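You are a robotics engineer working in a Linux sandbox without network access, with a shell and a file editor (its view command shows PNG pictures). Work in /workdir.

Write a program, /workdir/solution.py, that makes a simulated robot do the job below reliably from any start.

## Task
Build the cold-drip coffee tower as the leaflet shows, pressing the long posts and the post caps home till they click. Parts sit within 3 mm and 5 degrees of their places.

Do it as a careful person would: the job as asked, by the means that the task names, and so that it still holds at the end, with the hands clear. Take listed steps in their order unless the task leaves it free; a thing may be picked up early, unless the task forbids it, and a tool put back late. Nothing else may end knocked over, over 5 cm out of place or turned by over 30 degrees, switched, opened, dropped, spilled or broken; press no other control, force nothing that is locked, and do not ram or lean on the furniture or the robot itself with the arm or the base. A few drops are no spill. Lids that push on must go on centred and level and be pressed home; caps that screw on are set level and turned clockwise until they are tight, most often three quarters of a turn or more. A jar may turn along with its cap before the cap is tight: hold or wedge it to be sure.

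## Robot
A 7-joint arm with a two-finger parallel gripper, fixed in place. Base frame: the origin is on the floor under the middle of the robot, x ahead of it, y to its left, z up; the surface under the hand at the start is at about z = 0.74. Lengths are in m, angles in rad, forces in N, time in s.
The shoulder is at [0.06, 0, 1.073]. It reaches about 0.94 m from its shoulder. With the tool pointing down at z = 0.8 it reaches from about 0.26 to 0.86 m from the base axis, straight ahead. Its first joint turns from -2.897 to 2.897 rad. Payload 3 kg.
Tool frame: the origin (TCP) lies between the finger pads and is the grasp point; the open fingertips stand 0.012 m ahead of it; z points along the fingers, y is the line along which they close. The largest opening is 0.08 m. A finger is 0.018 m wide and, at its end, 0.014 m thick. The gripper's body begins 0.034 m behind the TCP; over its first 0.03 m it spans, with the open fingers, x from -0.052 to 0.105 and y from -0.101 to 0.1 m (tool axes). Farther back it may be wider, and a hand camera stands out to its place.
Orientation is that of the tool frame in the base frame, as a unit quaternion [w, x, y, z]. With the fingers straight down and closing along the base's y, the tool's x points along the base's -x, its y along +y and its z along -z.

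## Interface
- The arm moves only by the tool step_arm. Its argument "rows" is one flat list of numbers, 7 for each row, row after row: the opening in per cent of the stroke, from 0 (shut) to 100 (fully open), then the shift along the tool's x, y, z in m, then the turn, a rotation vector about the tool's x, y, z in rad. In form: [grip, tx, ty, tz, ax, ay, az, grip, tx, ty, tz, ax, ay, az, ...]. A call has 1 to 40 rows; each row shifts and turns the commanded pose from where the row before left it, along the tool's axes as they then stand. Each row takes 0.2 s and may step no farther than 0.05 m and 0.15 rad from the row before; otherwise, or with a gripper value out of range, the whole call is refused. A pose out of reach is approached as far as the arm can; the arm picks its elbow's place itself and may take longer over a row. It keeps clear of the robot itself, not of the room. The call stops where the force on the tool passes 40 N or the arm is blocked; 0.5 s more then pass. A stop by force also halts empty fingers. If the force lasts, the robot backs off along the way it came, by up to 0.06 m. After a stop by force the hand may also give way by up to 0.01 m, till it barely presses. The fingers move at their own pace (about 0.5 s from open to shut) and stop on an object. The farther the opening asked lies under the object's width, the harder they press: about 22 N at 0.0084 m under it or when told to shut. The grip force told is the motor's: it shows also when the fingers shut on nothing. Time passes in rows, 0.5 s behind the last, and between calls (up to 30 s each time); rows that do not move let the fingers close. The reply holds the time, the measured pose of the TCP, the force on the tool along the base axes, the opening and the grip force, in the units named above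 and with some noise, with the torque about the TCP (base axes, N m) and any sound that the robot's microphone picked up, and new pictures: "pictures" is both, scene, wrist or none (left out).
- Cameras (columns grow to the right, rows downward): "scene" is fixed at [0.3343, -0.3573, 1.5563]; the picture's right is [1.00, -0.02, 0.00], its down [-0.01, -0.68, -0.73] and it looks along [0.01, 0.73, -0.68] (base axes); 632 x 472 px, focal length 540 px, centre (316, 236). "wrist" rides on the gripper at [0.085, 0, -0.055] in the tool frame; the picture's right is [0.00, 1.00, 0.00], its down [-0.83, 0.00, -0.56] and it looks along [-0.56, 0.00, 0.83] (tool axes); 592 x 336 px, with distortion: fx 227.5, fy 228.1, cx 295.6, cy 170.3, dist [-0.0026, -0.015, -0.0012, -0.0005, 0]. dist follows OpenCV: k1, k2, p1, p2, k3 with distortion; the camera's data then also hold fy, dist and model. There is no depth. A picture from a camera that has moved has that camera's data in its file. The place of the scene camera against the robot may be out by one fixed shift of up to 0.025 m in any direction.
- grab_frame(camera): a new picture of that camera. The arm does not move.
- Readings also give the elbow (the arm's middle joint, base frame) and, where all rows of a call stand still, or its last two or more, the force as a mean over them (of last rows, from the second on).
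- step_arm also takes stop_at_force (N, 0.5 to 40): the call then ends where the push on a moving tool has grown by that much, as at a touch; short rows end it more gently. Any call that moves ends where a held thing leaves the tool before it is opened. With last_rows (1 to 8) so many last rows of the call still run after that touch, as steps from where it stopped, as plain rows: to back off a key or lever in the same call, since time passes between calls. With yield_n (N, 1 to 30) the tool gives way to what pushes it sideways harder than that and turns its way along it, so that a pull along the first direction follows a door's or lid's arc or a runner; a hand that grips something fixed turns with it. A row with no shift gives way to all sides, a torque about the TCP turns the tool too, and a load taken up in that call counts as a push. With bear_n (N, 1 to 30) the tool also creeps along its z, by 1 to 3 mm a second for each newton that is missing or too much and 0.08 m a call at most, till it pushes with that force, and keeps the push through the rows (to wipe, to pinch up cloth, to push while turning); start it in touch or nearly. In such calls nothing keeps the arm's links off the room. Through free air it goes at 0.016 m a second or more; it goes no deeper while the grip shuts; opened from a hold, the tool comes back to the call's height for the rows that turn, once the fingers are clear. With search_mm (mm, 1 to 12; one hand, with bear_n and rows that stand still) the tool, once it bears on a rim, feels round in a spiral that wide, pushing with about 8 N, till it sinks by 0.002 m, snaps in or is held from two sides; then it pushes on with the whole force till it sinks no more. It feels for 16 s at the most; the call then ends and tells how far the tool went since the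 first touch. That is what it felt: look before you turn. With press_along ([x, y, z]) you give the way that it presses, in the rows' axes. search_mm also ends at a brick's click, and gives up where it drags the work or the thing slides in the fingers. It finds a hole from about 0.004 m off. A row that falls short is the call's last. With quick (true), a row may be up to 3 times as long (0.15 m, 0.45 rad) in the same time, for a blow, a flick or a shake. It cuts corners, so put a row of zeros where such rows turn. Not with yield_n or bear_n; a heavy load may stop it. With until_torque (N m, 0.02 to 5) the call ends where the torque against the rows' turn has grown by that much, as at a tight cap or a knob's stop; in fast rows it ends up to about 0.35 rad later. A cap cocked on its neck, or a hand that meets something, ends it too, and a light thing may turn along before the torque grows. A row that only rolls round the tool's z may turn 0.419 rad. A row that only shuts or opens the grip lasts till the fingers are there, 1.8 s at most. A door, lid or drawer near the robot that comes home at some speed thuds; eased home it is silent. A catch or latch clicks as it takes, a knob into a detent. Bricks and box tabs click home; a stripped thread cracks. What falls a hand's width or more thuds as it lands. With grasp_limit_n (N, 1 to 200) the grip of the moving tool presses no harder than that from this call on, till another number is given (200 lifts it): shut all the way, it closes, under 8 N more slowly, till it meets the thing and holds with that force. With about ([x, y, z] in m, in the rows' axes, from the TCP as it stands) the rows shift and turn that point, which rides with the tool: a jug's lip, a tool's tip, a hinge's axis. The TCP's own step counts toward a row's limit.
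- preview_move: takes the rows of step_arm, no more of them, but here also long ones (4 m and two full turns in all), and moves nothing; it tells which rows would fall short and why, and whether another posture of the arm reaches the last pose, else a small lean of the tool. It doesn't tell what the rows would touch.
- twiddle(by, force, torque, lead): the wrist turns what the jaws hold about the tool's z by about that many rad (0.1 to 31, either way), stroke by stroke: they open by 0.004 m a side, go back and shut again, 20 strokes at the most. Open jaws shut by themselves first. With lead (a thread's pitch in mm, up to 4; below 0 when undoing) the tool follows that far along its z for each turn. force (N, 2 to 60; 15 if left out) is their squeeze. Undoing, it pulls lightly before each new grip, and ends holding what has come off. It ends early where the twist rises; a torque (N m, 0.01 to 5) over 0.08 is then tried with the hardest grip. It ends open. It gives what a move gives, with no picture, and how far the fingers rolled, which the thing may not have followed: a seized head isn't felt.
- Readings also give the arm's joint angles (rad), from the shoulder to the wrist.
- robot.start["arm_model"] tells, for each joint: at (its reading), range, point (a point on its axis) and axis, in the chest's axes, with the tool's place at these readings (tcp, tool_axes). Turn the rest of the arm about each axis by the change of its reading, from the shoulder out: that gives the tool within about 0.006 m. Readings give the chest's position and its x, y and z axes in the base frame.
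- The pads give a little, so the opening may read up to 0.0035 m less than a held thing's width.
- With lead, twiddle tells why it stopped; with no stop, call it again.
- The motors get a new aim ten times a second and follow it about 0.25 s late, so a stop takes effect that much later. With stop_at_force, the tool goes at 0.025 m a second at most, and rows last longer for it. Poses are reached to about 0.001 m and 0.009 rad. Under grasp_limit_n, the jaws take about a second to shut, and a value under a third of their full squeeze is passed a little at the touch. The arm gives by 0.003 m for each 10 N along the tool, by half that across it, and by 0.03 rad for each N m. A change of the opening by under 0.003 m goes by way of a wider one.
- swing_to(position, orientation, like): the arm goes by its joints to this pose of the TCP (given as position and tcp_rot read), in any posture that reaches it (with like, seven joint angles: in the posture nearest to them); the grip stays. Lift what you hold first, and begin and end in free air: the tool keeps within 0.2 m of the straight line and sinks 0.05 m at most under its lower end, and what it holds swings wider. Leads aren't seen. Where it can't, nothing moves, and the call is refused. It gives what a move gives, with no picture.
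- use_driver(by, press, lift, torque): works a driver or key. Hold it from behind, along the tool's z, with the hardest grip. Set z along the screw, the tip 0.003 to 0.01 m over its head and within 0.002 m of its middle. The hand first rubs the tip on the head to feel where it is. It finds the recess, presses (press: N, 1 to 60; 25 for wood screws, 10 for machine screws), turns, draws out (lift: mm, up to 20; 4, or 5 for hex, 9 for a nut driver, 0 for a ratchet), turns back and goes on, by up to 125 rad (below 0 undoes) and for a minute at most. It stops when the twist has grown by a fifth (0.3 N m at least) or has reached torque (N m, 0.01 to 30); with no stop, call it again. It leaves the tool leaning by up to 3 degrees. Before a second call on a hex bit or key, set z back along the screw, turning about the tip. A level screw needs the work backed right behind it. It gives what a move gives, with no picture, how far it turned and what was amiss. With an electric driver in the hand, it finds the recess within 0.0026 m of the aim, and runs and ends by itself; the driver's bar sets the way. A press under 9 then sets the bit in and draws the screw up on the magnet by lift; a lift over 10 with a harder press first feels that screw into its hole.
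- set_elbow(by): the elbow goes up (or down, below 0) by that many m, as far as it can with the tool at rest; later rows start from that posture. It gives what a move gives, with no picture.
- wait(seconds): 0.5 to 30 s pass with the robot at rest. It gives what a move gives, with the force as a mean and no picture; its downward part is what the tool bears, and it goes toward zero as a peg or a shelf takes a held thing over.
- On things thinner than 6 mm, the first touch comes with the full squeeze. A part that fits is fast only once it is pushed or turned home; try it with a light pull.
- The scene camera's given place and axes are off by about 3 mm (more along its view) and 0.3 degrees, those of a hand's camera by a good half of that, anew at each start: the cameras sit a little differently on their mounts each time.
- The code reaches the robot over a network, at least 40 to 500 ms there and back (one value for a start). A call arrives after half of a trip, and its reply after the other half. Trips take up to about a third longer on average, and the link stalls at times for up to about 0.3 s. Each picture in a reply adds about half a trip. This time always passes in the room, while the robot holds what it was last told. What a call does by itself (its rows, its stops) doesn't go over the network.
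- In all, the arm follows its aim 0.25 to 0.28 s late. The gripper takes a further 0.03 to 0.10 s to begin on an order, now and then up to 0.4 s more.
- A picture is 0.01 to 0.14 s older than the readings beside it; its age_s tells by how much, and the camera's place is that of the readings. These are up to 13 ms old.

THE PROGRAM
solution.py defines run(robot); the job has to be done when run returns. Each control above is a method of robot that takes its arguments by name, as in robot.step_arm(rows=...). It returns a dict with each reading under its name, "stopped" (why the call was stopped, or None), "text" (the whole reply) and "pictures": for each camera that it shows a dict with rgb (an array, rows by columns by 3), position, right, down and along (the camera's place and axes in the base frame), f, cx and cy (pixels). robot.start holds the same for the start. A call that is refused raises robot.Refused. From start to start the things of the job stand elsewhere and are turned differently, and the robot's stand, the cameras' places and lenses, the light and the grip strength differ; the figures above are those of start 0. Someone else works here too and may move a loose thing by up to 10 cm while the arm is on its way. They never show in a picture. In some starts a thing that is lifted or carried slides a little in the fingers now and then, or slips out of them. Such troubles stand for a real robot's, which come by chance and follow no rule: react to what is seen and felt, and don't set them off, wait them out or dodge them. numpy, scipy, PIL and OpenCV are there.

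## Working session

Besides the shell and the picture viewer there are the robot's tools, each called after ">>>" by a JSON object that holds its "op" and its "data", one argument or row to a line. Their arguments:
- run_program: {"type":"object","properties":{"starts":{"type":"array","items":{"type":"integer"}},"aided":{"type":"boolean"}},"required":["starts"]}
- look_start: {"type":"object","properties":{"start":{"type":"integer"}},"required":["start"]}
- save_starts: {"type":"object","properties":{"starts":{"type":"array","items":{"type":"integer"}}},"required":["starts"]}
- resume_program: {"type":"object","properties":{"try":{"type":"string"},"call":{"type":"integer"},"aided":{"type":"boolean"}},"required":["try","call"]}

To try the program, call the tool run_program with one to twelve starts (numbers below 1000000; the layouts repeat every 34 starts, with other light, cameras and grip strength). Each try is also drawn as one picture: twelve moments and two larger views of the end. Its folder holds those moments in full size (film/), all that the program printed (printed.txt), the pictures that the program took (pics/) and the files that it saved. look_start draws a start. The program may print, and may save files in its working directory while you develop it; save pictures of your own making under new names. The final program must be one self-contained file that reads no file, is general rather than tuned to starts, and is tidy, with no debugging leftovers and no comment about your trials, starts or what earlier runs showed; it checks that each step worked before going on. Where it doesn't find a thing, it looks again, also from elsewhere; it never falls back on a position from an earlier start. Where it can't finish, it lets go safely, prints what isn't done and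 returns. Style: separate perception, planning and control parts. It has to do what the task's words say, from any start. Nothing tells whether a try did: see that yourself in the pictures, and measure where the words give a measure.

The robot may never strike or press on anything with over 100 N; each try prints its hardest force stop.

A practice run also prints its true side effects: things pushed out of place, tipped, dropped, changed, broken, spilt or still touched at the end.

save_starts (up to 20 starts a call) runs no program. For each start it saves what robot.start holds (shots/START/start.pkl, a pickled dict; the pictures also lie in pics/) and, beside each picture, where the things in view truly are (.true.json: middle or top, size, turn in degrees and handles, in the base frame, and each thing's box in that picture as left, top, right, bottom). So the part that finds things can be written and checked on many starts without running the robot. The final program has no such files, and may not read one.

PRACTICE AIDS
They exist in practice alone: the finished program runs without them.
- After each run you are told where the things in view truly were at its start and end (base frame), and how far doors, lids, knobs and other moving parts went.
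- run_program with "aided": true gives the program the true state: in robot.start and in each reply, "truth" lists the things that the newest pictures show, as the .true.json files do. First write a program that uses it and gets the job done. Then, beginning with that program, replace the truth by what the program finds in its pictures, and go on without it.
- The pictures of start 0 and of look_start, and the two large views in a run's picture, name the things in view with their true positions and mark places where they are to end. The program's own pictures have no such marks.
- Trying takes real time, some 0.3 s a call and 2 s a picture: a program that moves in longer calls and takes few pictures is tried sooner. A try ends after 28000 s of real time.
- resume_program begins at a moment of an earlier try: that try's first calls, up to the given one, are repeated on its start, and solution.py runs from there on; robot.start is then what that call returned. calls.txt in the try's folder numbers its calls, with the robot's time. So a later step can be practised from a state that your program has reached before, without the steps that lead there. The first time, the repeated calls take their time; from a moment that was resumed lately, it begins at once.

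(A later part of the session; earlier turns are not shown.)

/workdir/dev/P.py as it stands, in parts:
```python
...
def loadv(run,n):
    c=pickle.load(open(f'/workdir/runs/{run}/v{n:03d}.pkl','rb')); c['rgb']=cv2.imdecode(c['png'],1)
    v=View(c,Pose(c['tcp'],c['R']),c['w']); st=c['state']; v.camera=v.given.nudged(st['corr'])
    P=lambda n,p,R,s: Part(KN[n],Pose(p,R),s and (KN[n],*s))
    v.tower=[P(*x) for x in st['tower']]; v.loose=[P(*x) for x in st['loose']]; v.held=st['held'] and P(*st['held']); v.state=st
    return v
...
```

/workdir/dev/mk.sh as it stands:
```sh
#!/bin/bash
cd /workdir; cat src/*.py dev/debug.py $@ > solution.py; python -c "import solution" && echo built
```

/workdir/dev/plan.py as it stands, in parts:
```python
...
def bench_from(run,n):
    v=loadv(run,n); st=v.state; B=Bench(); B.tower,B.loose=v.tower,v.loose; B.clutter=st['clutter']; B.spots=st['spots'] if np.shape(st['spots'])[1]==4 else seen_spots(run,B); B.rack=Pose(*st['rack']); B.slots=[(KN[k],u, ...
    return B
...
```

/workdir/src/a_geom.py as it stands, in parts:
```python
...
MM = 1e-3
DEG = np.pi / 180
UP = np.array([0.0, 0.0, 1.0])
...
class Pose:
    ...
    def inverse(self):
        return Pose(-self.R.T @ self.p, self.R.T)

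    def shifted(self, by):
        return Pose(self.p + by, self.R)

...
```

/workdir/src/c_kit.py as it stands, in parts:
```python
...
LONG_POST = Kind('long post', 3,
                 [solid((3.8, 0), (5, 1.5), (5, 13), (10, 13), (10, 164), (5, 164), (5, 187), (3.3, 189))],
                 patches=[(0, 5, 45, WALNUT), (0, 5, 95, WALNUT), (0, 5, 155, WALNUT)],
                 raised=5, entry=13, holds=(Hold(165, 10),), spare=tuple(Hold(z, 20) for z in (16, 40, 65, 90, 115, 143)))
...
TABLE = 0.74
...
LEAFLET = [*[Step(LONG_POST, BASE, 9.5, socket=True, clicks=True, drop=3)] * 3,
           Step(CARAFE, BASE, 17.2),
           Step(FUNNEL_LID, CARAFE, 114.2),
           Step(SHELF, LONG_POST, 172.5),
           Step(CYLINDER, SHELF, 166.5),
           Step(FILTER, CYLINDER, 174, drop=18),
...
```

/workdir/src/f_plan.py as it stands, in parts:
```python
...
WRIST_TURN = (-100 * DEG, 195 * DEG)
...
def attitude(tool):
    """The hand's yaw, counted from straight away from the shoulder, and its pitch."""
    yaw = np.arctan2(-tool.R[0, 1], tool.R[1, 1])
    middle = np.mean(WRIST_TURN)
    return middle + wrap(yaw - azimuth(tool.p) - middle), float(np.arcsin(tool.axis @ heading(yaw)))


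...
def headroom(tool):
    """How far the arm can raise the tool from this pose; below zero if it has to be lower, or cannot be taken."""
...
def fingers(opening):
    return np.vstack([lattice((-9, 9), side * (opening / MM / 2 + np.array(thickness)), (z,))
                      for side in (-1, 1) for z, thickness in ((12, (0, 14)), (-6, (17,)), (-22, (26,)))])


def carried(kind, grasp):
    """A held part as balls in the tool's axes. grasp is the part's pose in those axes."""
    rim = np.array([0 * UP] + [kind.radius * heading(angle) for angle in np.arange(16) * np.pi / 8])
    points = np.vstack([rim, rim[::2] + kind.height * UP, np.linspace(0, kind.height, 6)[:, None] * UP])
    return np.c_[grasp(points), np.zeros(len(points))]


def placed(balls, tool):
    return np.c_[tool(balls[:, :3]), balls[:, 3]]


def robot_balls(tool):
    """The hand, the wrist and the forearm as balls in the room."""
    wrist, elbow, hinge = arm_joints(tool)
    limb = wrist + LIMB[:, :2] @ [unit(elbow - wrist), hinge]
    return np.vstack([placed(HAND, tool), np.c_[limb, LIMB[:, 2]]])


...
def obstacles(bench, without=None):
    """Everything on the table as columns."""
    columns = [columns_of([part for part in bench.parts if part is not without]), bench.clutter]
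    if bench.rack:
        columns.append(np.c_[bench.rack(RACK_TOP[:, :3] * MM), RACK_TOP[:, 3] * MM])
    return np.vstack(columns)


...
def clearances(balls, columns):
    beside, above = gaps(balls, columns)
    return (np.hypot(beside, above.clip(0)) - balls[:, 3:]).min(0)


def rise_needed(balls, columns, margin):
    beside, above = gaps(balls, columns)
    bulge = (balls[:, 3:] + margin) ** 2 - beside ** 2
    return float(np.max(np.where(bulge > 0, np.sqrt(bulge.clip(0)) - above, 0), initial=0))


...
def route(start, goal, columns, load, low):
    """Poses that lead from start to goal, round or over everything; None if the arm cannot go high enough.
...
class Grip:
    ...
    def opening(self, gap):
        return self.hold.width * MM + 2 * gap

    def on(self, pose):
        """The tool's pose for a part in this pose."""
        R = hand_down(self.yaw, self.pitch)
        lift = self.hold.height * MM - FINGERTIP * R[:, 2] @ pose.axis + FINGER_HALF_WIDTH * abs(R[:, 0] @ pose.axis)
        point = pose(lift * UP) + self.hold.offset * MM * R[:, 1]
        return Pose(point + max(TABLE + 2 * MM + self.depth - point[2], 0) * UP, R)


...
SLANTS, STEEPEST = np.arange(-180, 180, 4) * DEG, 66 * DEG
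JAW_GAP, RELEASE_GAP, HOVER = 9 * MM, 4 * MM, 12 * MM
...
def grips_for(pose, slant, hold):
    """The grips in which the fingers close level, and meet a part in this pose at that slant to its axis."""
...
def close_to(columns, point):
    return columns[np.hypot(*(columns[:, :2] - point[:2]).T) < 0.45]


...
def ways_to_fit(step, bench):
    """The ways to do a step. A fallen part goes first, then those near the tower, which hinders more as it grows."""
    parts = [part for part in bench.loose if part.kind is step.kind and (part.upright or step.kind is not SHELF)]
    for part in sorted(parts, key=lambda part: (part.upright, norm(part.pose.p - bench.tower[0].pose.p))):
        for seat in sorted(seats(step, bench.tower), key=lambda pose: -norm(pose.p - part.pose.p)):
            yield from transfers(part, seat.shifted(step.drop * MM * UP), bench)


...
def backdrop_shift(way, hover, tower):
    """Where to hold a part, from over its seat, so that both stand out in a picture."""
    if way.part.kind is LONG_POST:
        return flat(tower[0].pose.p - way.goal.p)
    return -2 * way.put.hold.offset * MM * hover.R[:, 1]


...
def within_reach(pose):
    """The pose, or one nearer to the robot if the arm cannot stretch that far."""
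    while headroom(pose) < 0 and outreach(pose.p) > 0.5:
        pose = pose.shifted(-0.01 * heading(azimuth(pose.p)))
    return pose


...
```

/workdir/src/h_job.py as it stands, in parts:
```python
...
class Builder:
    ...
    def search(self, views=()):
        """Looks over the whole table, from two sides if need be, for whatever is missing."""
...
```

```bash
cd /workdir; sed -n 28,47p runs/031_start74/log.txt | cut -c1-220; cat dev/t.py dev/fall.py dev/plan.py; cat dev/drops.json
```

```text
  CHECK views [34, 35, 36] at [144.2 557.1  10. ] missing []
  take_in 3 views; missing []
    preview True
TAKE long post call 93 t 325 at [ 93.1 477.7  10. ] lean 90 pitch -26->64 turn -19->-57 hold 165 cost 20.2 goal [487.4 371.3  12.5] lean 0
    v37 locate long post [-2.5  3.8 -1.4] sup 0.95 n 171
    settle 0.9/8 0.8/7 1.0/4 0.6/4
    v38 inhand firm [-0.5 -0.2  0.1  0.8 -0.1  0. ] foot [ 0.   0.4 -0.3] sup 0.92 n 105 w 8.5
    v38 inhand slid [ -1.2  -1.4   0.   18.7 -10.6   0. ] foot [-1.1  0.4  1.7] sup 0.98 n 104 w 8.5
    elbow low 125 [ 2.5  1.  -1.4  2.5 -0.4  0.4  1.9]
    v39 inhand firm [-0.7  0.9 -0.  -0.7  0.6  0. ] foot [-0.1  1.1  0.2] sup 0.86 n 120 w 8.5
    v39 inhand slid [-1.8 -0.9 -1.7 16.7 -9.4  0. ] foot [0.7 1.1 2.2] sup 0.88 n 117 w 8.5
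    v39 locate tower base [0. 0. 0.] sup 0.00 n 0
    feel -5 mm 3.5 N free F [ 0.3 -0.1  0.2] w 8.5 foot [485.9 370.9  35.6]
    settle 0.8/5 0.5/5
    feel -12 mm 3.5 N free F [ 0.1 -0.6 -0.1] w 8.5 foot [487.4 371.8  13.1]
    v40 locate long post [-1.2 -0.1  0. ] sup 0.44 n 59
  TROUBLE ('the long post does not sit right',) call 114
    feel 0 mm 12.0 N free F [-0.   0.1  0.1] w 17.5 tip [492.7 369.8 255.3]
    elbow low 6 [ 2.6 -0.2 -1.9  2.2 -0.2  0.9 -0.2]
    elbow low 13 [ 2.8 -0.3 -2.   2.1 -0.4  1.   1.9]
exec(open('/workdir/dev/P.py').read())
ims=[]
for a in sys.argv[1:]:
    run,ns=a.split(':')
    ims+=[bgr(loadv(run,int(n))) for n in ns.split(',')]
tile(ims,3)
from plan import *
for a in sys.argv[1:]:
    run,n,stop=a.split(':'); B=bench_from(run,int(n)); print(a,[(p.kind.name,int(p.pose.lean/DEG)) for p in B.loose if not p.upright]); print('   ',Dry(B).go(int(stop)),flush=True)
import sys,time; sys.path.insert(0,'/workdir/dev')
from P import *
import os
def hull_spots(B):
    C=Chart([],B.tower[0].pose.p,.7); C.laid=lambda *a:(np.zeros((C.size,C.size)),np.zeros((C.size,C.size))); return C.table_points(B.parts)
def seen_spots(run,B):
    corr=loadv(run,20).state['corr']; V=[loadv(run,n) for n in list(range(7))+list(range(7,17,2))+[17,18,19]]
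    for v in V: v.camera=v.given.nudged(corr)
    return Chart(V,B.tower[0].pose.p,.7).table_points(loadv(run,20).tower+loadv(run,20).loose)
def bench_of(s):
    f=f'/workdir/dev/bench/{s%34}.pkl'
    T=fulltruth(s); B=Bench(); b=T['tower base'][0]; B.tower=[Part(BASE,standing(b.p,b.yaw+90*DEG))]
    B.rack=standing(flat(T['short post'][1].p)+UP*TABLE,T['short post'][1].yaw); B.loose=racked(B.rack,RACK_SLOTS)
    for k in KINDS[1:]:
        if not k.raised: B.loose+=[Part(k,standing(P.p,P.yaw+90*DEG)) for P in T[k.name]]
    if os.path.exists(f):
        d=pickle.load(open(f,'rb')); B.clutter=d['clutter']; B.loose=[p for p in B.loose if p.kind is not CAP]+[Part(CAP,standing(p)) for n,p in d['parts'] if n=='post cap']
    B.spots=hull_spots(B)
    while sum(p.kind is CAP for p in B.loose)<3: B.loose.append(Part(CAP,standing(free_poses(Part(CAP,Pose()),[Pose()],B,1)[0].p)))
    return B
def bench_from(run,n):
    v=loadv(run,n); st=v.state; B=Bench(); B.tower,B.loose=v.tower,v.loose; B.clutter=st['clutter']; B.spots=st['spots'] if np.shape(st['spots'])[1]==4 else seen_spots(run,B); B.rack=Pose(*st['rack']); B.slots=[(KN[k],u,w) for k,u,w in st['slots']]
    return B
def nm(k): return k.name[:2]+k.name.split()[1][:2]
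class Dry(Builder):
    """The job's logic with no robot."""
    def __init__(s,B): s.bench=B; s.changed=True; s.held=None; s.o=[]; s.arm=type('A',(),dict(clicks=99))(); s.tall=[]
    def choose(s,ways): return next(iter(ways),None)
    def take(s,way):
        s.bench.remove(way.part); s.way=way; g=way.path[0].inverse()@way.part.pose
        top=max((p@g).p[2] for p in way.path)-TABLE; s.tall.append(top) if way.part.kind is LONG_POST else 0
        s.tag=f'{nm(way.part.kind)}:{way.take.pitch/DEG:.0f}'+(f'>{way.put.pitch/DEG:.0f}h{way.take.hold.height:.0f}' if not way.part.upright else '')+f'/{way.cost:.0f}'
    def set_down(s,goal,grip,slot=None): s.bench.add(Part(s.way.part.kind,goal)); s.o.append(('LAY ' if goal.lean>1 else 'STAND ')+s.tag)
    def fit(s,step,way):
        s.bench.tower.append(Part(step.kind,way.goal.shifted(-step.drop*MM*UP)))
        if abs(way.take.pitch)>.4 or way.cost>25 or not way.part.upright: s.o.append(s.tag)
    def review(s,p): s.changed=True
    def search(s): pass
    def press(s,*a): pass
    def secure(s): pass
    def go(s,stop=20):
        t=time.time()
        try:
            for _ in range(40):
                if len(s.bench.tower)<stop: s.advance(steps_left(s.bench.tower)[0])
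        except (Trouble,Lost) as e: s.o.append(f'FAIL {e}')
        return ', '.join(s.o)+' | '+' '.join('%.0f'%(z*1e3) for z in s.tall)+' | %.0fs'%(time.time()-t)
if __name__=='__main__':
  for s in map(int,sys.argv[1:]):
    B=bench_of(s); print(s,'r%.2f'%outreach(B.tower[0].pose.p),Dry(B).go(),flush=True)
{"74":{"drops":[["long post",1,0.3]],"stop":4,"setbacks":4},
 "71":{"drops":[["long post",1,0.6]],"stop":4,"setbacks":4},
 "72":{"drops":[["long post",2,0.95]],"stop":4,"setbacks":4},
 "73":{"drops":[["long post",3,0.6]],"stop":4,"setbacks":4},
 "75":{"drops":[["long post",2,0.4]],"stop":4,"setbacks":4},
 "76":{"drops":[["long post",3,0.25]],"stop":4,"setbacks":4}}
```

```bash
cd /workdir; sed -n 60,92p runs/031_start73/log.txt | cut -c1-260; echo; grep -n "TAKE\|TROUBLE\|FORCED\|ASTRAY\|ADD\|HEARD\|elbow\|STOP\|END\|Error" runs/031_start72/log.txt | cut -c1-200
```

```text
    settle 1.1/2 0.5/2
    v35 inhand firm [-1.4  0.8 -0.  -3.3 -6.4 -0. ] foot [-0.   0.4  0. ] sup 0.75 n 112 w 8.7
    v35 inhand slid [ -2.2  -0.5 -19.9   5.9 -14.   -0. ] foot [ 6.2 -0.  18.9] sup 0.89 n 124 w 8.7
  FORCED DROP ('long post', 3, 0.6) [637.2 386.3 240.8]
  TROUBLE ('the part slipped out of the fingers',) call 131
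    feel 0 mm 12.0 N free F [ 0.  -0.1 -0.2] w 0.2 tip [638.9 389.9 229.5]
  follow_tower True [556.6 429.2   0. ]
  CHECK views [36, 37, 38] at [637.2 386.3 240.8] missing ['long post']
  take_in 3 views; missing ['long post']
  ASTRAY long post views [36, 37, 38] -> long post [737.2 401.2   5.8] lean 75 to 165
  ASTRAY long post views [39, 40, 41, 38, 37] -> long post [737.2 401.1   5.8] lean 75 to 165
  ADD long post [737.2 401.1   5.8] lean 75 to 165
TAKE long post call 145 t 391 at [737.2 401.1   5.8] lean 75 pitch -13->2 turn -53->-61 hold 115 cost 11.0 goal [467.5 501.   10. ] lean 90
    v42 locate long post [0.4 0.7 0.8] sup 0.78 n 129
    settle 0.4/5 0.5/5
      STOP call 153 ['position: [0.622, 0.433, 0.8071]', 'contact_force: [-0.7, -0.5, -0.5]', 'mean force: [-0.05, -0.05, 0.17]', 'grip_width: 0.0001', 'gripper_force: 18.0', 'joint angles: [0.726, 0.925, -0.148, 1.326, 0.333, 1.065, 0.707]', "joints allow a t
  TROUBLE ('the part slipped out of the fingers',) call 153
    feel 0 mm 12.0 N free F [-0.1 -0.1  0.2] w 0.1 tip [619.4 433.7  55.4]
  follow_tower True [556.7 429.2   0. ]
  CHECK views [43, 44, 45] at [622.  433.   67.1] missing ['long post']
  take_in 3 views; missing ['long post']
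  ASTRAY long post views [43, 44, 45] -> long post [744.3 427.3   6.2] lean 77 to 167
  ASTRAY long post views [46, 47, 48, 45, 43] -> long post [744.5 427.2   5.9] lean 77 to 167
  ADD long post [744.5 427.2   5.9] lean 77 to 167
  TROUBLE ('the hand cannot get at the long post',) call 166
    feel 0 mm 12.0 N free F [-0.1 -0.2 -0.4] w 4.2 tip [684.4 441.8 187.6]
  follow_tower True [556.5 429.    0. ]
  CHECK views [49, 50, 51] at [684.4 441.8 199.6] missing []
  take_in 3 views; missing []
  TROUBLE ('the hand cannot get at the long post',) call 172
    feel 0 mm 12.0 N free F [-0.2 -0.3  0.2] w 4.2 tip [714.1 435.5 247.6]
END cpu 212 s, t 592, calls 176, tower 3, clicks 2

3:TAKE post cap call 41 t 101 at [533.9 382.3   0. ] lean 0 pitch 10->10 turn -39->27 hold 3 cost 2.4 goal [595. -63.   0.] lean 0
11:  ADD post cap [595.3 -63.5   0. ] lean 0 to 0
12:TAKE long post call 55 t 170 at [642.3 322.2   5. ] lean 0 pitch 0->0 turn -45->5 hold 165 cost 1.5 goal [363.8 292.9  12.5] lean 0
28:      HEARD  snap net 1 call 74 F [-1.2 -0.5  1.6] z 210.5
30:TAKE long post call 75 t 224 at [683.9 278.9   5. ] lean 0 pitch 0->0 turn -40->-27 hold 165 cost 1.5 goal [440.  379.   12.5] lean 0
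35:  FORCED DROP ('long post', 2, 0.95) [426.3 314.  218.3]
36:  TROUBLE ('the part slipped out of the fingers',) call 87
41:  ASTRAY long post views [29, 30, 31] -> long post [473.1 314.9  33.4] lean 91 to -124
42:  ASTRAY long post views [32, 33, 34, 31, 30] -> long post [474.5 317.   32.8] lean 90 to -124
43:  ADD long post [474.5 317.   32.8] lean 90 to -124
44:TAKE long post call 99 t 306 at [474.5 317.   32.8] lean 90 pitch -2->-2 turn 25->158 hold 143 cost 7.5 goal [ 67.7 431.2  10. ] lean 90
49:    elbow low 29 [ 0.8  0.7  0.6  2.1 -0.8  0.5 -2.2]
53:  ADD long post [ 67.7 431.3  10. ] lean 90 to 60
57:TAKE long post call 121 t 392 at [ 68.6 433.   10. ] lean 90 pitch -34->56 turn -21->66 hold 143 cost 24.8 goal [475.8 270.5  12.5] lean 0
62:  TROUBLE ('the arm has no clear way',) call 129
67:  ADD long post [ 68.5 433.2  10. ] lean 90 to 60
71:TAKE long post call 143 t 480 at [ 69.4 433.   10. ] lean 90 pitch -34->56 turn -21->66 hold 143 cost 29.5 goal [475.8 270.5  12.5] lean 0
76:  TROUBLE ('the arm has no clear way',) call 151
81:  ADD long post [ 69.3 433.6  10. ] lean 90 to 60
84:TAKE long post call 164 t 569 at [ 70.2 432.7  10. ] lean 90 pitch -2->-2 turn -26->29 hold 40 cost 5.1 goal [529.2 -14.3  10. ] lean 90
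92:  ADD long post [529.6 -13.9  10. ] lean 90 to 30
96:TAKE long post call 186 t 654 at [530.3 -14.3  10. ] lean 90 pitch -26->64 turn 24->-96 hold 143 cost 20.5 goal [438.9 378.7  12.5] lean 0
101:    elbow low 228 [ 2.4  1.3 -1.5  2.3  0.3  1.   1.5]
113:    elbow low 2 [ 2.6 -0.2 -1.8  2.2 -0.2  0.9  0.3]
115:      HEARD  snap net 2 call 210 F [ 0.4 -0.6  0.6] z 210.5
117:TAKE long post call 211 t 733 at [725.4 235.6   5. ] lean 0 pitch 0->0 turn 4->15 hold 165 cost 1.3 goal [475.  272.3  12.5] lean 0
118:    elbow low 41 [ 2.8 -0.8 -2.1  1.4 -0.7  1.3  0.3]
123:    elbow low 59 [ 2.3 -0.6 -1.5  2.4 -0.8  1.   0.4]
134:    elbow low 8 [ 1.9 -0.2 -1.3  2.3 -0.3  0.9  0.1]
136:      HEARD  snap net 3 call 236 F [-0.8 -1.   1.8] z 210.5
139:END cpu 219 s, t 792, calls 241, tower 4, clicks 3
```

```bash
cd /workdir; ls runs | awk -F_ '{print $1}' | uniq -c | tr '\n' ' '; echo; python - <<'E'
import glob,re,os
for d in sorted(glob.glob('runs/0[12][0-9]_*')+glob.glob('runs/03*')):
    f=d+'/log.txt'
    if not os.path.exists(f): continue
    L=open(f).read().splitlines(); n=0; kind=None; out=[]; firm=None; forced=False
    for l in L:
        if l.startswith('TAKE'): n+=1; kind=' '.join(l.split()[1:3]); k=0
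        m=re.search(r'inhand (firm|slid) .* foot \[(.*?)\] sup (\S+)',l)
        if m:
            v=[float(x) for x in m.group(2).split()]; s=float(m.group(3))
            if m.group(1)=='firm': firm=s; k+=1
            elif s>firm+.1: out.append(f'#{n} {kind} look{k} slid {v}')
        if 'FORCED' in l: forced=True
        if 'slipped' in l and 'TROUBLE' in l:
            if not forced: out.append(f'#{n} {kind} DROP after look{k}')
            forced=False
    if n: print(d[5:],n,'takes',out)
E
```

```text
      1 002       1 004       1 005       1 006       1 007       3 008       1 009       1 010       1 011       1 012       1 013       1 014       1 015       1 016       1 017       8 018       2 019       1 020       1 021       3 022       1 023       4 024       8 025       3 026       8 027       1 028       4 029       6 030       6 031 
021_start3 6 takes []
022_start13 9 takes []
022_start3 6 takes []
022_start6 9 takes []
024_start13 4 takes ['#4 glass carafe DROP after look1']
024_start2 7 takes []
024_start6 1 takes []
025_start1 12 takes ['#12 short post DROP after look1']
025_start13 6 takes []
025_start16 20 takes ['#20 valve needle look1 slid [-7.0, -1.0, 3.9]']
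025_start20 6 takes []
025_start22 21 takes ['#21 valve needle look1 slid [-9.8, -1.0, 2.4]']
025_start4 21 takes ['#21 valve needle look1 slid [-8.4, -1.1, 3.1]']
025_start6 20 takes ['#20 valve needle look2 slid [-11.8, -1.3, 3.1]']
025_start9 3 takes ['#3 long post DROP after look0']
026_start1 6 takes []
026_start13 2 takes ['#2 long post look6 slid [2.6, -0.3, 0.4]']
026_start20 6 takes []
027_start39 21 takes []
027_start41 20 takes ['#5 glass carafe look2 slid [1.8, 0.8, 0.2]']
027_start42 3 takes ['#2 long post DROP after look1']
027_start46 30 takes []
027_start47 3 takes ['#2 long post DROP after look1']
027_start49 21 takes ['#8 round shelf look3 slid [0.8, -0.3, 3.3]', '#18 post cap look2 slid [-0.0, -1.8, -0.2]']
027_start59 13 takes ['#13 short post DROP after look1']
027_start65 19 takes ['#6 round shelf look2 slid [-0.0, -0.2, 5.6]', '#18 flask lid look1 slid [1.4, -0.4, -1.5]', '#18 flask lid look2 slid [-0.6, -0.5, 3.6]']
029_start70 4 takes []
029_start71 3 takes []
029_start72 18 takes ['#7 long post look1 slid [-3.5, 2.1, 5.2]', '#18 short post DROP after look0']
029_start73 33 takes ['#30 short post DROP after look0']
030_start71 1 takes []
030_start72 3 takes []
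030_start73 5 takes ['#3 long post DROP after look1']
030_start74 1 takes []
030_start75 2 takes []
030_start76 4 takes []
031_start71 4 takes []
031_start72 9 takes ['#4 long post look2 slid [-1.1, 3.4, 3.0]']
031_start73 6 takes ['#5 long post look1 slid [6.2, -0.0, 18.9]', '#6 long post DROP after look0']
031_start74 4 takes ['#2 long post look2 slid [1.6, -1.4, -0.2]']
031_start75 5 takes []
031_start76 6 takes []
```

```bash
cd /workdir; for d in 024_start13 025_start1 025_start9 027_start42 027_start47 027_start59 029_start72 029_start73 030_start73 031_start73; do echo "=== $d"; python - $d <<'E'
import sys,re
d='runs/'+sys.argv[1]; L=open(d+'/log.txt').read().splitlines()
C=open(d+'/calls.txt').read().splitlines()
for i,l in enumerate(L):
    if 'TROUBLE' in l and 'slipped' in l and 'FORCED' not in L[i-1]:
        j=max(k for k in range(i) if L[k].startswith('TAKE'))
        print(L[j][:130]); print(L[i-1][:700])
        m=re.search(r'call (\d+)',l) or re.search(r'call (\d+)',L[i-1])
        if m:
            n=int(m.group(1)); print('\n'.join(c[:110] for c in C[n-3:n+2]))
E
done
```

```text
=== 024_start13
TAKE glass carafe call 77 t 254 at [ 235.  -504.7] pitch 0 turn 1->76 side 0 cost 21.7 goal [ 461.4 -455.4   17.4]
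      STOP call 85 ['contact_force: [0.4, -0.7, -0.5]', 'grip_width: 0.0', 'gripper_force: 15.6', 'joint angles: [-0.578, -0.058, -0.649, 2.1, -0.045, 1.084, 0.021]', "joints allow a turn about the tool's z of: [1.92, -3.665]", 'stopped in row 8: the held thing left the tool; the commanded pose is now the measured one']
83 271.4 s step_arm
84 273.7 s step_arm
85 276.4 s step_arm
=== 025_start1
TAKE short post call 276 t 722 at [637.9 287.7] pitch 0 turn -23->1 side 0 cost 0.9 goal [338.  442.6 184. ]
      STOP call 284 ['contact_force: [0.4, -0.1, -0.5]', 'grip_width: 0.0003', 'gripper_force: 26.1', 'joint angles: [0.253, 0.276, 0.243, 1.545, -0.066, 1.326, 0.436]', "joints allow a turn about the tool's z of: [1.571, -4.189]", 'heard: thud', 'stopped in row 8: the held thing left the tool; the commanded pose is now the measured one']
282 741.0 s step_arm
283 743.4 s step_arm
284 746.1 s step_arm
=== 025_start9
TAKE long post call 69 t 206 at [606.5 280.4] pitch 0 turn 1->2 side 0 cost 1.2 goal [389.6 458.2  12.5]
      STOP call 77 ['contact_force: [0.7, -0.1, 0.0]', 'mean force: [0.01, -0.21, 0.29]', 'grip_width: 0.0001', 'gripper_force: 30.3', 'joint angles: [0.745, 0.342, -0.29, 1.95, 0.124, 0.866, -0.101]', "joints allow a turn about the tool's z of: [2.618, -3.665]", 'stopped in row 7: the held thing left the tool; the commanded pose is now the measured one']
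75 217.5 s step_arm
76 218.6 s step_arm
77 221.1 s step_arm
=== 027_start42
TAKE long post call 65 t 186 at [745.6 268.5   5. ] lean 0 pitch 0->0 turn 62->-37 side 0 cost 1.5 goal [497.2 525.6  12.5] lean 0
      STOP call 75 ['position: [0.5215, 0.4648, 1.1414]', 'contact_force: [-0.8, 0.8, 0.1]', 'grip_width: 0.0001', 'gripper_force: 23.0', 'joint angles: [0.843, 0.309, -0.065, 1.477, 0.019, 1.358, 0.553]', "joints allow a turn about the tool's z of: [1.571, -4.363]", 'stopped in row 1: the held thing left the tool; the commanded pose is now the measured one']
73 200.2 s step_arm
74 205.4 s step_arm
75 206.4 s step_arm
76 207.4 s step_arm
77 211.7 s step_arm
=== 027_start47
TAKE long post call 64 t 173 at [ 294.8 -716.7    5. ] lean 0 pitch 0->0 turn -32->-30 side 0 cost 1.5 goal [ 518.9 -424.6   12.5]
      STOP call 72 ['position: [0.3976, -0.5544, 1.142]', 'contact_force: [2.0, 1.6, 0.9]', 'grip_width: 0.0002', 'gripper_force: 20.1', 'joint angles: [-1.145, 0.288, 0.141, 1.508, -0.042, 1.346, 0.506]', "joints allow a turn about the tool's z of: [1.571, -4.189]", 'heard: thud', 'stopped in row 16: the held thing left the tool; the commanded pose is now the measured one']
70 183.2 s step_arm
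71 185.2 s step_arm
72 189.0 s step_arm
73 189.8 s step_arm
74 193.7 s step_arm
=== 027_start59
TAKE short post call 272 t 628 at [685.2 240.5  18. ] lean 0 pitch 0->0 turn -52->2 side 0 cost 1.0 goal [434.3 349.6 185.7] lean 
      STOP call 282 ['position: [0.6832, 0.2404, 1.1027]', 'contact_force: [-1.3, 0.1, 1.0]', 'grip_width: 0.0', 'gripper_force: 22.4', 'joint angles: [0.963, 0.461, -0.754, 1.487, 0.321, 1.319, 0.721]', "joints allow a turn about the tool's z of: [1.571, -4.538]", 'stopped in row 7: the held thing left the tool; the commanded pose is now the measured one']
280 647.4 s step_arm
281 649.4 s step_arm
282 651.5 s step_arm
283 652.4 s step_arm
284 656.8 s step_arm
=== 029_start72
TAKE short post call 513 t 1300 at [647.5  48.6   0. ] lean 0 pitch 0->0 turn 19->19 side 0 cost 0.8 goal [647.8  48.4   0. ] lean
      STOP call 521 ['position: [0.6478, 0.0485, 0.8899]', 'contact_force: [-0.3, 0.2, -0.3]', 'mean force: [0.0, -0.13, 0.3]', 'grip_width: 0.0002', 'gripper_force: 26.9', 'joint angles: [0.148, 0.372, -0.068, 2.068, 0.037, 0.703, -0.361]', "joints allow a turn about the tool's z of: [2.967, -3.84]", 'stopped in row 7: the held thing left the tool; the commanded pose is now the measured one']
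519 1311.6 s step_arm
520 1312.8 s step_arm
521 1315.2 s step_arm
522 1316.7 s step_arm
523 1319.0 s step_arm
=== 029_start73
TAKE short post call 485 t 1082 at [683.1 182.8   0. ] lean 0 pitch 0->0 turn -12->-11 side 0 cost 0.9 goal [682.9 181.7   0. ] le
      STOP call 493 ['position: [0.6822, 0.1822, 0.89]', 'contact_force: [0.7, -0.1, -0.6]', 'mean force: [-0.17, 0.07, 0.16]', 'grip_width: 0.0', 'gripper_force: 15.8', 'joint angles: [0.278, 0.518, 0.007, 1.826, -0.002, 0.799, 0.208]', "joints allow a turn about the tool's z of: [2.443, -4.363]", 'stopped in row 7: the held thing left the tool; the commanded pose is now the measured one']
491 1094.7 s step_arm
492 1095.7 s step_arm
493 1098.0 s step_arm
494 1099.3 s step_arm
495 1102.1 s step_arm
=== 030_start73
TAKE long post call 65 t 215 at [751.9 328.    5. ] lean 0 pitch 0->0 turn -31->-5 hold 165 cost 1.5 goal [491.4 439.4  12.5] lean
      STOP call 75 ['position: [0.5733, 0.4185, 0.9584]', 'contact_force: [-0.9, 1.2, 1.3]', 'grip_width: 0.0001', 'gripper_force: 18.1', 'joint angles: [0.812, 0.457, -0.147, 1.737, 0.082, 0.946, -0.014]', "joints allow a turn about the tool's z of: [2.443, -3.84]", 'stopped in row 12: the held thing left the tool; the commanded pose is now the measured one']
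73 243.7 s step_arm
74 245.7 s step_arm
75 249.1 s step_arm
76 250.1 s step_arm
77 252.9 s step_arm
=== 031_start73
TAKE long post call 145 t 391 at [737.2 401.1   5.8] lean 75 pitch -13->2 turn -53->-61 hold 115 cost 11.0 goal [467.5 501.   10. 
      STOP call 153 ['position: [0.622, 0.433, 0.8071]', 'contact_force: [-0.7, -0.5, -0.5]', 'mean force: [-0.05, -0.05, 0.17]', 'grip_width: 0.0001', 'gripper_force: 18.0', 'joint angles: [0.726, 0.925, -0.148, 1.326, 0.333, 1.065, 0.707]', "joints allow a turn about the tool's z of: [1.571, -4.887]", 'stopped in row 7: the held thing left the tool; the commanded pose is now the measured one']
151 440.4 s step_arm
152 441.4 s step_arm
153 443.7 s step_arm
154 445.4 s step_arm
155 449.6 s step_arm
```

```bash
cd /workdir; cat dev/P.py; dev/mk.sh; cd dev; python - <<'E'
from plan import *
B=bench_from('031_start73',49)
part=[p for p in B.loose if not p.upright][0]
others=close_to(obstacles(B,part),part.middle)
for hold in part.kind.holds+part.kind.spare:
  for slant in SLANTS:
    for grip in grips_for(part.pose,slant,hold):
        tool=grip.on(part.pose); turn,room=attitude(tool)[0],headroom(tool)
        if room<0 or not WRIST_TURN[0]<=turn<=WRIST_TURN[1]: continue
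        body, tips = robot_balls(tool), placed(fingers(grip.opening(JAW_GAP)), tool.shifted(5 * MM * UP))
        load = placed(carried(part.kind, tool.inverse() @ part.pose), tool)
        if round(grip.pitch/DEG)%12<4: print(hold.height,'pitch %.0f turn %.0f room %.0f body %.0f tips %.0f rise %.0f'%(grip.pitch/DEG,turn/DEG,room*1e3,clearances(body,others).min()*1e3,clearances(tips,others).min()*1e3,rise_needed(np.vstack([body,load]),others,.02)*1e3))
E
python t.py 031_start73:46,47,48
```

```text
import pickle,sys,os
_src=''.join(open('/workdir/src/'+f).read() for f in sorted(os.listdir('/workdir/src')) if f.endswith('.py'))
exec(compile(_src,'all','exec'))
def load(f):
    c=pickle.load(open(f,'rb'))
    return View(c,Pose(c['tcp'],c['R']),c.get('w',.08)) if 'dist' in c else View(c)
def draw(view,traces,sc=3,pad=25,gam=.75):
    px=np.vstack([t.pixels for t in traces]); lo=np.maximum(px.min(0)-pad,0).astype(int); hi=(px.max(0)+pad).astype(int)
    im=np.clip((view.rgb/255)**gam*270,0,255).astype('uint8')[lo[1]:hi[1],lo[0]:hi[0],::-1]
    im=cv2.resize(im,None,fx=sc,fy=sc,interpolation=cv2.INTER_CUBIC)
    for t in traces:
        for i,p in enumerate(t.pixels):
            ok=t.found is None or (t.strength[i]>FAINT_EDGE and norm(t.found[i]-p)<1)
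            cv2.circle(im,tuple(np.round(((p-lo+.5)*sc-.5)*16).astype(int)),16,(0,255,0) if ok else (0,0,255),-1,cv2.LINE_AA,4)
    return im
def tile(ims,cols,out='/workdir/view/a.png',maxw=1800):
    h=max(i.shape[0] for i in ims);w=max(i.shape[1] for i in ims)
    ims=[cv2.copyMakeBorder(i,0,h-i.shape[0],0,w-i.shape[1],0) for i in ims]
    while len(ims)%cols: ims.append(ims[0]*0)
    m=np.vstack([np.hstack(ims[i:i+cols]) for i in range(0,len(ims),cols)])
    if m.shape[1]>maxw: m=cv2.resize(m,None,fx=maxw/m.shape[1],fy=maxw/m.shape[1],interpolation=cv2.INTER_AREA)
    cv2.imwrite(out,m)
np.set_printoptions(precision=2,suppress=True,linewidth=170)
import json
KN={k.name:k for k in KINDS}
def truth(s):
    T={}
    for f in ('scene','wrist'):
        for t in json.load(open(f'/workdir/shots/{s%34}/pics/000_{f}.true.json'))['things']:
            L=T.setdefault(t['name'],[]); P=standing([*t['centre'][:2],t['foot_top_z'][0]],t['yaw']*DEG)
            if all(norm(P.p-Q.p)>.005 for Q in L): L.append(P)
    return T
def fulltruth(s):
    T=truth(s); src=T.get('short post') or []
    yaw=(src or T['valve needle'])[0].yaw
    R=standing([0,0,0],yaw)
    if 'valve needle' in T: o=flat(T['valve needle'][0].p)-R([.109,0,0])
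    else:
        m=sorted(src,key=lambda P:P.p@heading(yaw)); o=flat(m[1].p) if len(m)==3 else None
    if o is not None:
        f=lambda u,v,z:standing(o+R([u*MM,v*MM,0])+UP*z,yaw)
        T['short post']=[f(u,0,.758) for u in(-56,0,56)]; T['long post']=[f(u,56,.745) for u in(-38,22,82)]; T['valve needle']=[f(109,0,.744)]
    return T
def loadv(run,n):
    c=pickle.load(open(f'/workdir/runs/{run}/v{n:03d}.pkl','rb')); c['rgb']=cv2.imdecode(c['png'],1)
    v=View(c,Pose(c['tcp'],c['R']),c['w']); st=c['state']; v.camera=v.given.nudged(st['corr'])
    P=lambda n,p,R,s: Part(KN[n],Pose(p,R),s and (KN[n],*s))
    v.tower=[P(*x) for x in st['tower']]; v.loose=[P(*x) for x in st['loose']]; v.held=st['held'] and P(*st['held']); v.state=st
    return v
def bgr(v): return v.rgb[...,::-1].astype('uint8').copy()
built
165 pitch -35 turn -54 room 236 body -2 tips 1 rise 168
165 pitch -23 turn -54 room 331 body -16 tips 1 rise 168
165 pitch -11 turn -54 room 399 body -36 tips 1 rise 168
165 pitch 1 turn -55 room 456 body -30 tips 1 rise 168
165 pitch 13 turn -55 room 503 body -6 tips 0 rise 168
165 pitch 25 turn -55 room 538 body -16 tips 0 rise 168
165 pitch 37 turn -55 room 560 body -18 tips 0 rise 168
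165 pitch 49 turn -55 room 578 body -9 tips 0 rise 168
165 pitch 61 turn -55 room 597 body 0 tips 0 rise 168
165 pitch -57 turn 125 room 590 body -2 tips 0 rise 168
165 pitch -45 turn 125 room 572 body -13 tips 0 rise 168
165 pitch -33 turn 125 room 554 body -19 tips 0 rise 168
165 pitch -21 turn 125 room 528 body -12 tips 0 rise 168
165 pitch -9 turn 125 room 489 body -15 tips 0 rise 168
165 pitch 3 turn 125 room 438 body -35 tips 1 rise 168
165 pitch 15 turn 126 room 378 body -31 tips 1 rise 168
165 pitch 27 turn 126 room 304 body -7 tips 1 rise 168
165 pitch 39 turn 126 room 184 body 0 tips 1 rise 168
16 pitch 1 turn -46 room 255 body -24 tips 33 rise 168
16 pitch 13 turn -46 room 372 body -20 tips 35 rise 177
16 pitch 25 turn -46 room 445 body -35 tips 34 rise 201
16 pitch 37 turn -46 room 493 body -37 tips 34 rise 224
16 pitch 49 turn -46 room 523 body -40 tips 34 rise 240
16 pitch 61 turn -46 room 543 body -42 tips 34 rise 255
16 pitch -57 turn 134 room 537 body -41 tips 34 rise 176
16 pitch -45 turn 134 room 514 body -42 tips 34 rise 168
16 pitch -33 turn 134 room 480 body -38 tips 34 rise 168
16 pitch -21 turn 134 room 424 body -26 tips 35 rise 168
16 pitch -9 turn 134 room 340 body -19 tips 35 rise 168
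40 pitch 1 turn -47 room 315 body -17 tips 41 rise 168
40 pitch 13 turn -47 room 407 body -21 tips 38 rise 175
40 pitch 25 turn -47 room 471 body -53 tips 34 rise 197
40 pitch 37 turn -47 room 512 body -41 tips 29 rise 222
40 pitch 49 turn -47 room 538 body -41 tips 26 rise 248
40 pitch 61 turn -47 room 558 body -33 tips 24 rise 267
40 pitch -57 turn 133 room 551 body -36 tips 24 rise 200
40 pitch -45 turn 133 room 531 body -42 tips 27 rise 180
40 pitch -33 turn 133 room 501 body -41 tips 31 rise 168
40 pitch -21 turn 133 room 452 body -48 tips 36 rise 168
40 pitch -9 turn 133 room 380 body -14 tips 39 rise 168
40 pitch 3 turn 133 room 273 body -17 tips 41 rise 168
65 pitch -11 turn -48 room 241 body -4 tips 16 rise 168
65 pitch 1 turn -49 room 357 body 0 tips 16 rise 168
65 pitch 13 turn -49 room 434 body -42 tips 17 rise 168
65 pitch 25 turn -49 room 490 body -51 tips 14 rise 180
65 pitch 37 turn -49 room 526 body -40 tips 13 rise 198
65 pitch 49 turn -49 room 549 body -27 tips 12 rise 223
65 pitch 61 turn -49 room 605 body -28 tips 10 rise 258
65 pitch -57 turn 131 room 562 body -26 tips 11 rise 212
65 pitch -45 turn 131 room 542 body -32 tips 12 rise 200
65 pitch -33 turn 131 room 516 body -42 tips 13 rise 185
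65 pitch -21 turn 131 room 473 body -57 tips 15 rise 170
65 pitch -9 turn 131 room 411 body -26 tips 17 rise 168
65 pitch 3 turn 132 room 325 body -5 tips 16 rise 168
90 pitch -11 turn -50 room 300 body 0 tips 1 rise 168
90 pitch 1 turn -50 room 390 body -7 tips 0 rise 168
90 pitch 13 turn -50 room 456 body -47 tips 0 rise 168
90 pitch 25 turn -50 room 505 body -41 tips 0 rise 168
90 pitch 37 turn -50 room 537 body -24 tips 0 rise 169
90 pitch 49 turn -50 room 558 body -24 tips 1 rise 179
90 pitch 61 turn -50 room 614 body -23 tips 5 rise 211
90 pitch -57 turn 130 room 571 body -33 tips 3 rise 207
90 pitch -45 turn 130 room 552 body -19 tips 0 rise 191
90 pitch -33 turn 130 room 528 body -31 tips 0 rise 177
90 pitch -21 turn 130 room 491 body -42 tips 0 rise 168
90 pitch -9 turn 130 room 436 body -36 tips 0 rise 168
90 pitch 3 turn 130 room 363 body 0 tips 0 rise 168
90 pitch 15 turn 130 room 260 body 5 tips 2 rise 168
115 pitch -23 turn -51 room 233 body 0 tips 2 rise 168
115 pitch -11 turn -51 room 341 body -2 tips 4 rise 168
115 pitch 1 turn -51 room 416 body -27 tips 6 rise 168
115 pitch 13 turn -52 room 475 body -42 tips 4 rise 168
115 pitch 25 turn -52 room 518 body -26 tips 4 rise 168
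115 pitch 37 turn -52 room 546 body -17 tips 3 rise 168
115 pitch 49 turn -52 room 566 body -21 tips 4 rise 174
115 pitch 61 turn -52 room 622 body -19 tips 5 rise 183
115 pitch -57 turn 128 room 579 body -24 tips 4 rise 180
115 pitch -45 turn 128 room 560 body -20 tips 4 rise 172
115 pitch -33 turn 128 room 538 body -15 tips 3 rise 168
115 pitch -21 turn 128 room 506 body -32 tips 4 rise 168
115 pitch -9 turn 129 room 457 body -40 tips 5 rise 168
115 pitch 3 turn 129 room 393 body -18 tips 5 rise 168
115 pitch 15 turn 129 room 311 body 0 tips 3 rise 168
143 pitch -23 turn -53 room 296 body -1 tips 0 rise 168
143 pitch -11 turn -53 room 377 body -23 tips 0 rise 168
143 pitch 1 turn -53 room 440 body -39 tips 0 rise 168
143 pitch 13 turn -53 room 492 body -26 tips 0 rise 168
143 pitch 25 turn -53 room 530 body -10 tips 0 rise 168
143 pitch 37 turn -53 room 555 body -17 tips 0 rise 168
143 pitch 49 turn -53 room 573 body -18 tips 0 rise 168
143 pitch 61 turn -53 room 592 body -12 tips 0 rise 168
143 pitch -57 turn 127 room 586 body -14 tips 0 rise 168
143 pitch -45 turn 127 room 567 body -19 tips 0 rise 168
143 pitch -33 turn 127 room 548 body -16 tips 0 rise 168
143 pitch -21 turn 127 room 519 body -13 tips 0 rise 168
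143 pitch -9 turn 127 room 476 body -33 tips 0 rise 168
143 pitch 3 turn 127 room 420 body -37 tips 0 rise 168
143 pitch 15 turn 127 room 352 body -14 tips 0 rise 168
143 pitch 27 turn 127 room 261 body 0 tips 0 rise 168
```

View /workdir/view/a.png

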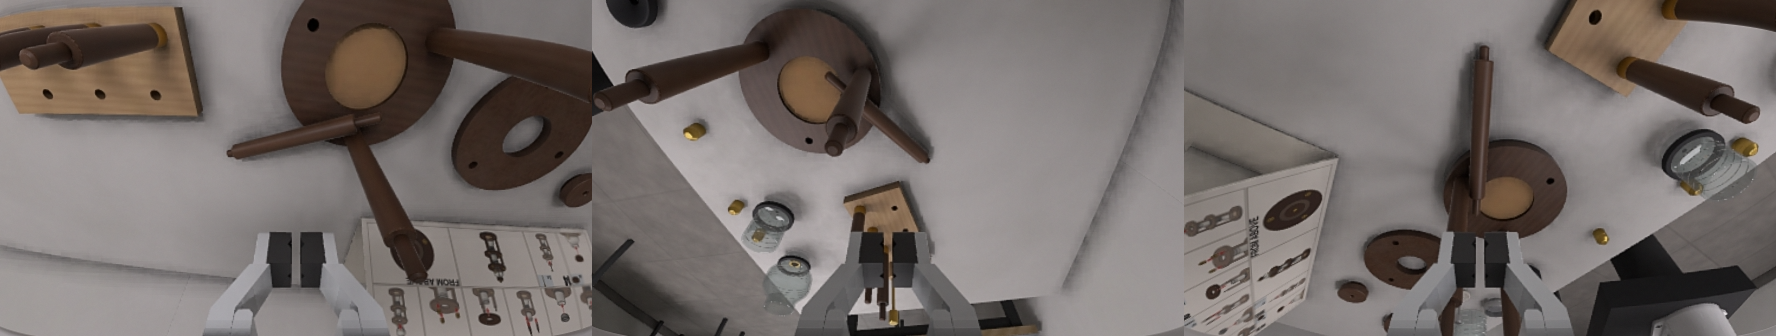

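```bash
cd /workdir; cp -r src src_031; cd dev; python - <<'E'
from plan import *
v=loadv('031_start72',39); print(v.held, len(v.tower))
for n in range(38,44):
    v=loadv('031_start72',n); print(n, v.held and v.held.kind.name, v.tool.p)
E
sed -n 55,63p ../runs/031_start72/log.txt | cut -c1-200
```

```text
None 2
38 None [0.12 0.48 1.  ]
39 None [0.09 0.52 1.  ]
40 None [0.14 0.53 1.  ]
41 None [0.15 0.57 0.79]
42 long post [0.15 0.57 0.79]
43 long post [0.14 0.57 0.77]
  take_in 3 views; missing []
    preview True
TAKE long post call 121 t 392 at [ 68.6 433.   10. ] lean 90 pitch -34->56 turn -21->66 hold 143 cost 24.8 goal [475.8 270.5  12.5] lean 0
    v41 locate long post [-0.3 -0.2  4.2] sup 0.97 n 205
    settle 1.1/7 0.6/4
    v42 inhand firm [ 1.  -0.3 -0.   3.9  9.8 -0. ] foot [0.  0.6 0. ] sup 0.97 n 164 w 18.6
    v42 inhand slid [ 1.2 -0.1  0.1  0.8 11.9 -0. ] foot [ 0.1  0.6 -0.3] sup 0.96 n 166 w 18.6
  TROUBLE ('the arm has no clear way',) call 129
    feel 0 mm 12.0 N free F [-0.1 -0.  -0.1] w 18.6 foot [ 68.  433.2  39.7]
```

```bash
cd /workdir/dev; python - <<'E'
from plan import *
v=loadv('031_start72',41); B=bench_from('031_start72',41)
step=LEAFLET[0]; W=[w for w,_ in zip(ways_to_fit(step,B),range(4))]
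for way in W:
  print(way.take,way.put,way.cost)
  tool=way.put.on(way.goal); print('headroom',headroom(tool), 'path z',[round(p.p[2]-TABLE,2) for p in way.path][::3])
  hover=tool.shifted(UP*0.022); sh=hover.shifted(backdrop_shift(way,hover,B.tower)); print(' shifted headroom',headroom(sh))
  load=np.vstack([fingers(.02),carried(LONG_POST,way.path[0].inverse()@way.part.pose)]); col=obstacles(B,way.part)
  for g in (hover,within_reach(sh)):
    g=g.shifted(UP*rise_needed(np.vstack([robot_balls(g),placed(load,g)]),col,.02)); print('  ',g.p,headroom(g),route(way.path[0].shifted(UP*.03),g,col,load,True) is not None)
E
```

```text
Grip(yaw=np.float64(1.0471975510443534), pitch=np.float64(-0.5934119456780724), hold=Hold(height=143, width=20, offset=0)) Grip(yaw=np.float64(1.72495296389009), pitch=np.float64(0.9773843811168241), hold=Hold(height=143, width=20, offset=0)) 24.82339304241315
headroom 0.6021960159467764 path z [np.float64(0.02), np.float64(0.08), np.float64(0.11), np.float64(0.14), np.float64(0.19), np.float64(0.24), np.float64(0.22), np.float64(0.22), np.float64(0.17)]
 shifted headroom 0.6058892653198839
   [0.48 0.27 0.94] 0.5784511327689555 True
   [0.43 0.31 0.94] 0.6000811638294662 False
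Grip(yaw=np.float64(1.0471975510443534), pitch=np.float64(-0.6632251157578453), hold=Hold(height=143, width=20, offset=0)) Grip(yaw=np.float64(1.72495296389009), pitch=np.float64(0.9075712110370517), hold=Hold(height=143, width=20, offset=0)) 27.536208767030693
headroom 0.5966882110661795 path z [np.float64(0.02), np.float64(0.08), np.float64(0.11), np.float64(0.14), np.float64(0.18), np.float64(0.23), np.float64(0.22), np.float64(0.22), np.float64(0.17)]
 shifted headroom 0.6003126444511986
   [0.48 0.27 0.94] 0.5727886292608444 True
   [0.43 0.31 0.94] 0.5944578530453992 True
Grip(yaw=np.float64(1.0471975510443534), pitch=np.float64(-0.7330382858376185), hold=Hold(height=143, width=20, offset=0)) Grip(yaw=np.float64(1.72495296389009), pitch=np.float64(0.8377580409572785), hold=Hold(height=143, width=20, offset=0)) 30.180023145112493
headroom 0.5918647033792586 path z [np.float64(0.02), np.float64(0.08), np.float64(0.11), np.float64(0.14), np.float64(0.17), np.float64(0.22), np.float64(0.21), np.float64(0.22), np.float64(0.17)]
 shifted headroom 0.5953420928927872
   [0.48 0.27 0.94] 0.567725686854697 True
   [0.43 0.31 0.94] 0.5894105850674543 True
Grip(yaw=np.float64(1.0471975510443534), pitch=np.float64(-0.8028514559173918), hold=Hold(height=143, width=20, offset=0)) Grip(yaw=np.float64(1.72495296389009), pitch=np.float64(0.7679448708775052), hold=Hold(height=143, width=20, offset=0)) 33.600132632112704
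headroom 0.5876428284633016 path z [np.float64(0.02), np.float64(0.08), np.float64(0.11), np.float64(0.14), np.float64(0.17), np.float64(0.21), np.float64(0.21), np.float64(0.21), np.float64(0.17)]
 shifted headroom 0.5908420306970408
   [0.48 0.27 0.94] 0.5631723645943713 True
   [0.43 0.31 0.94] 0.5848021470175789 True
```

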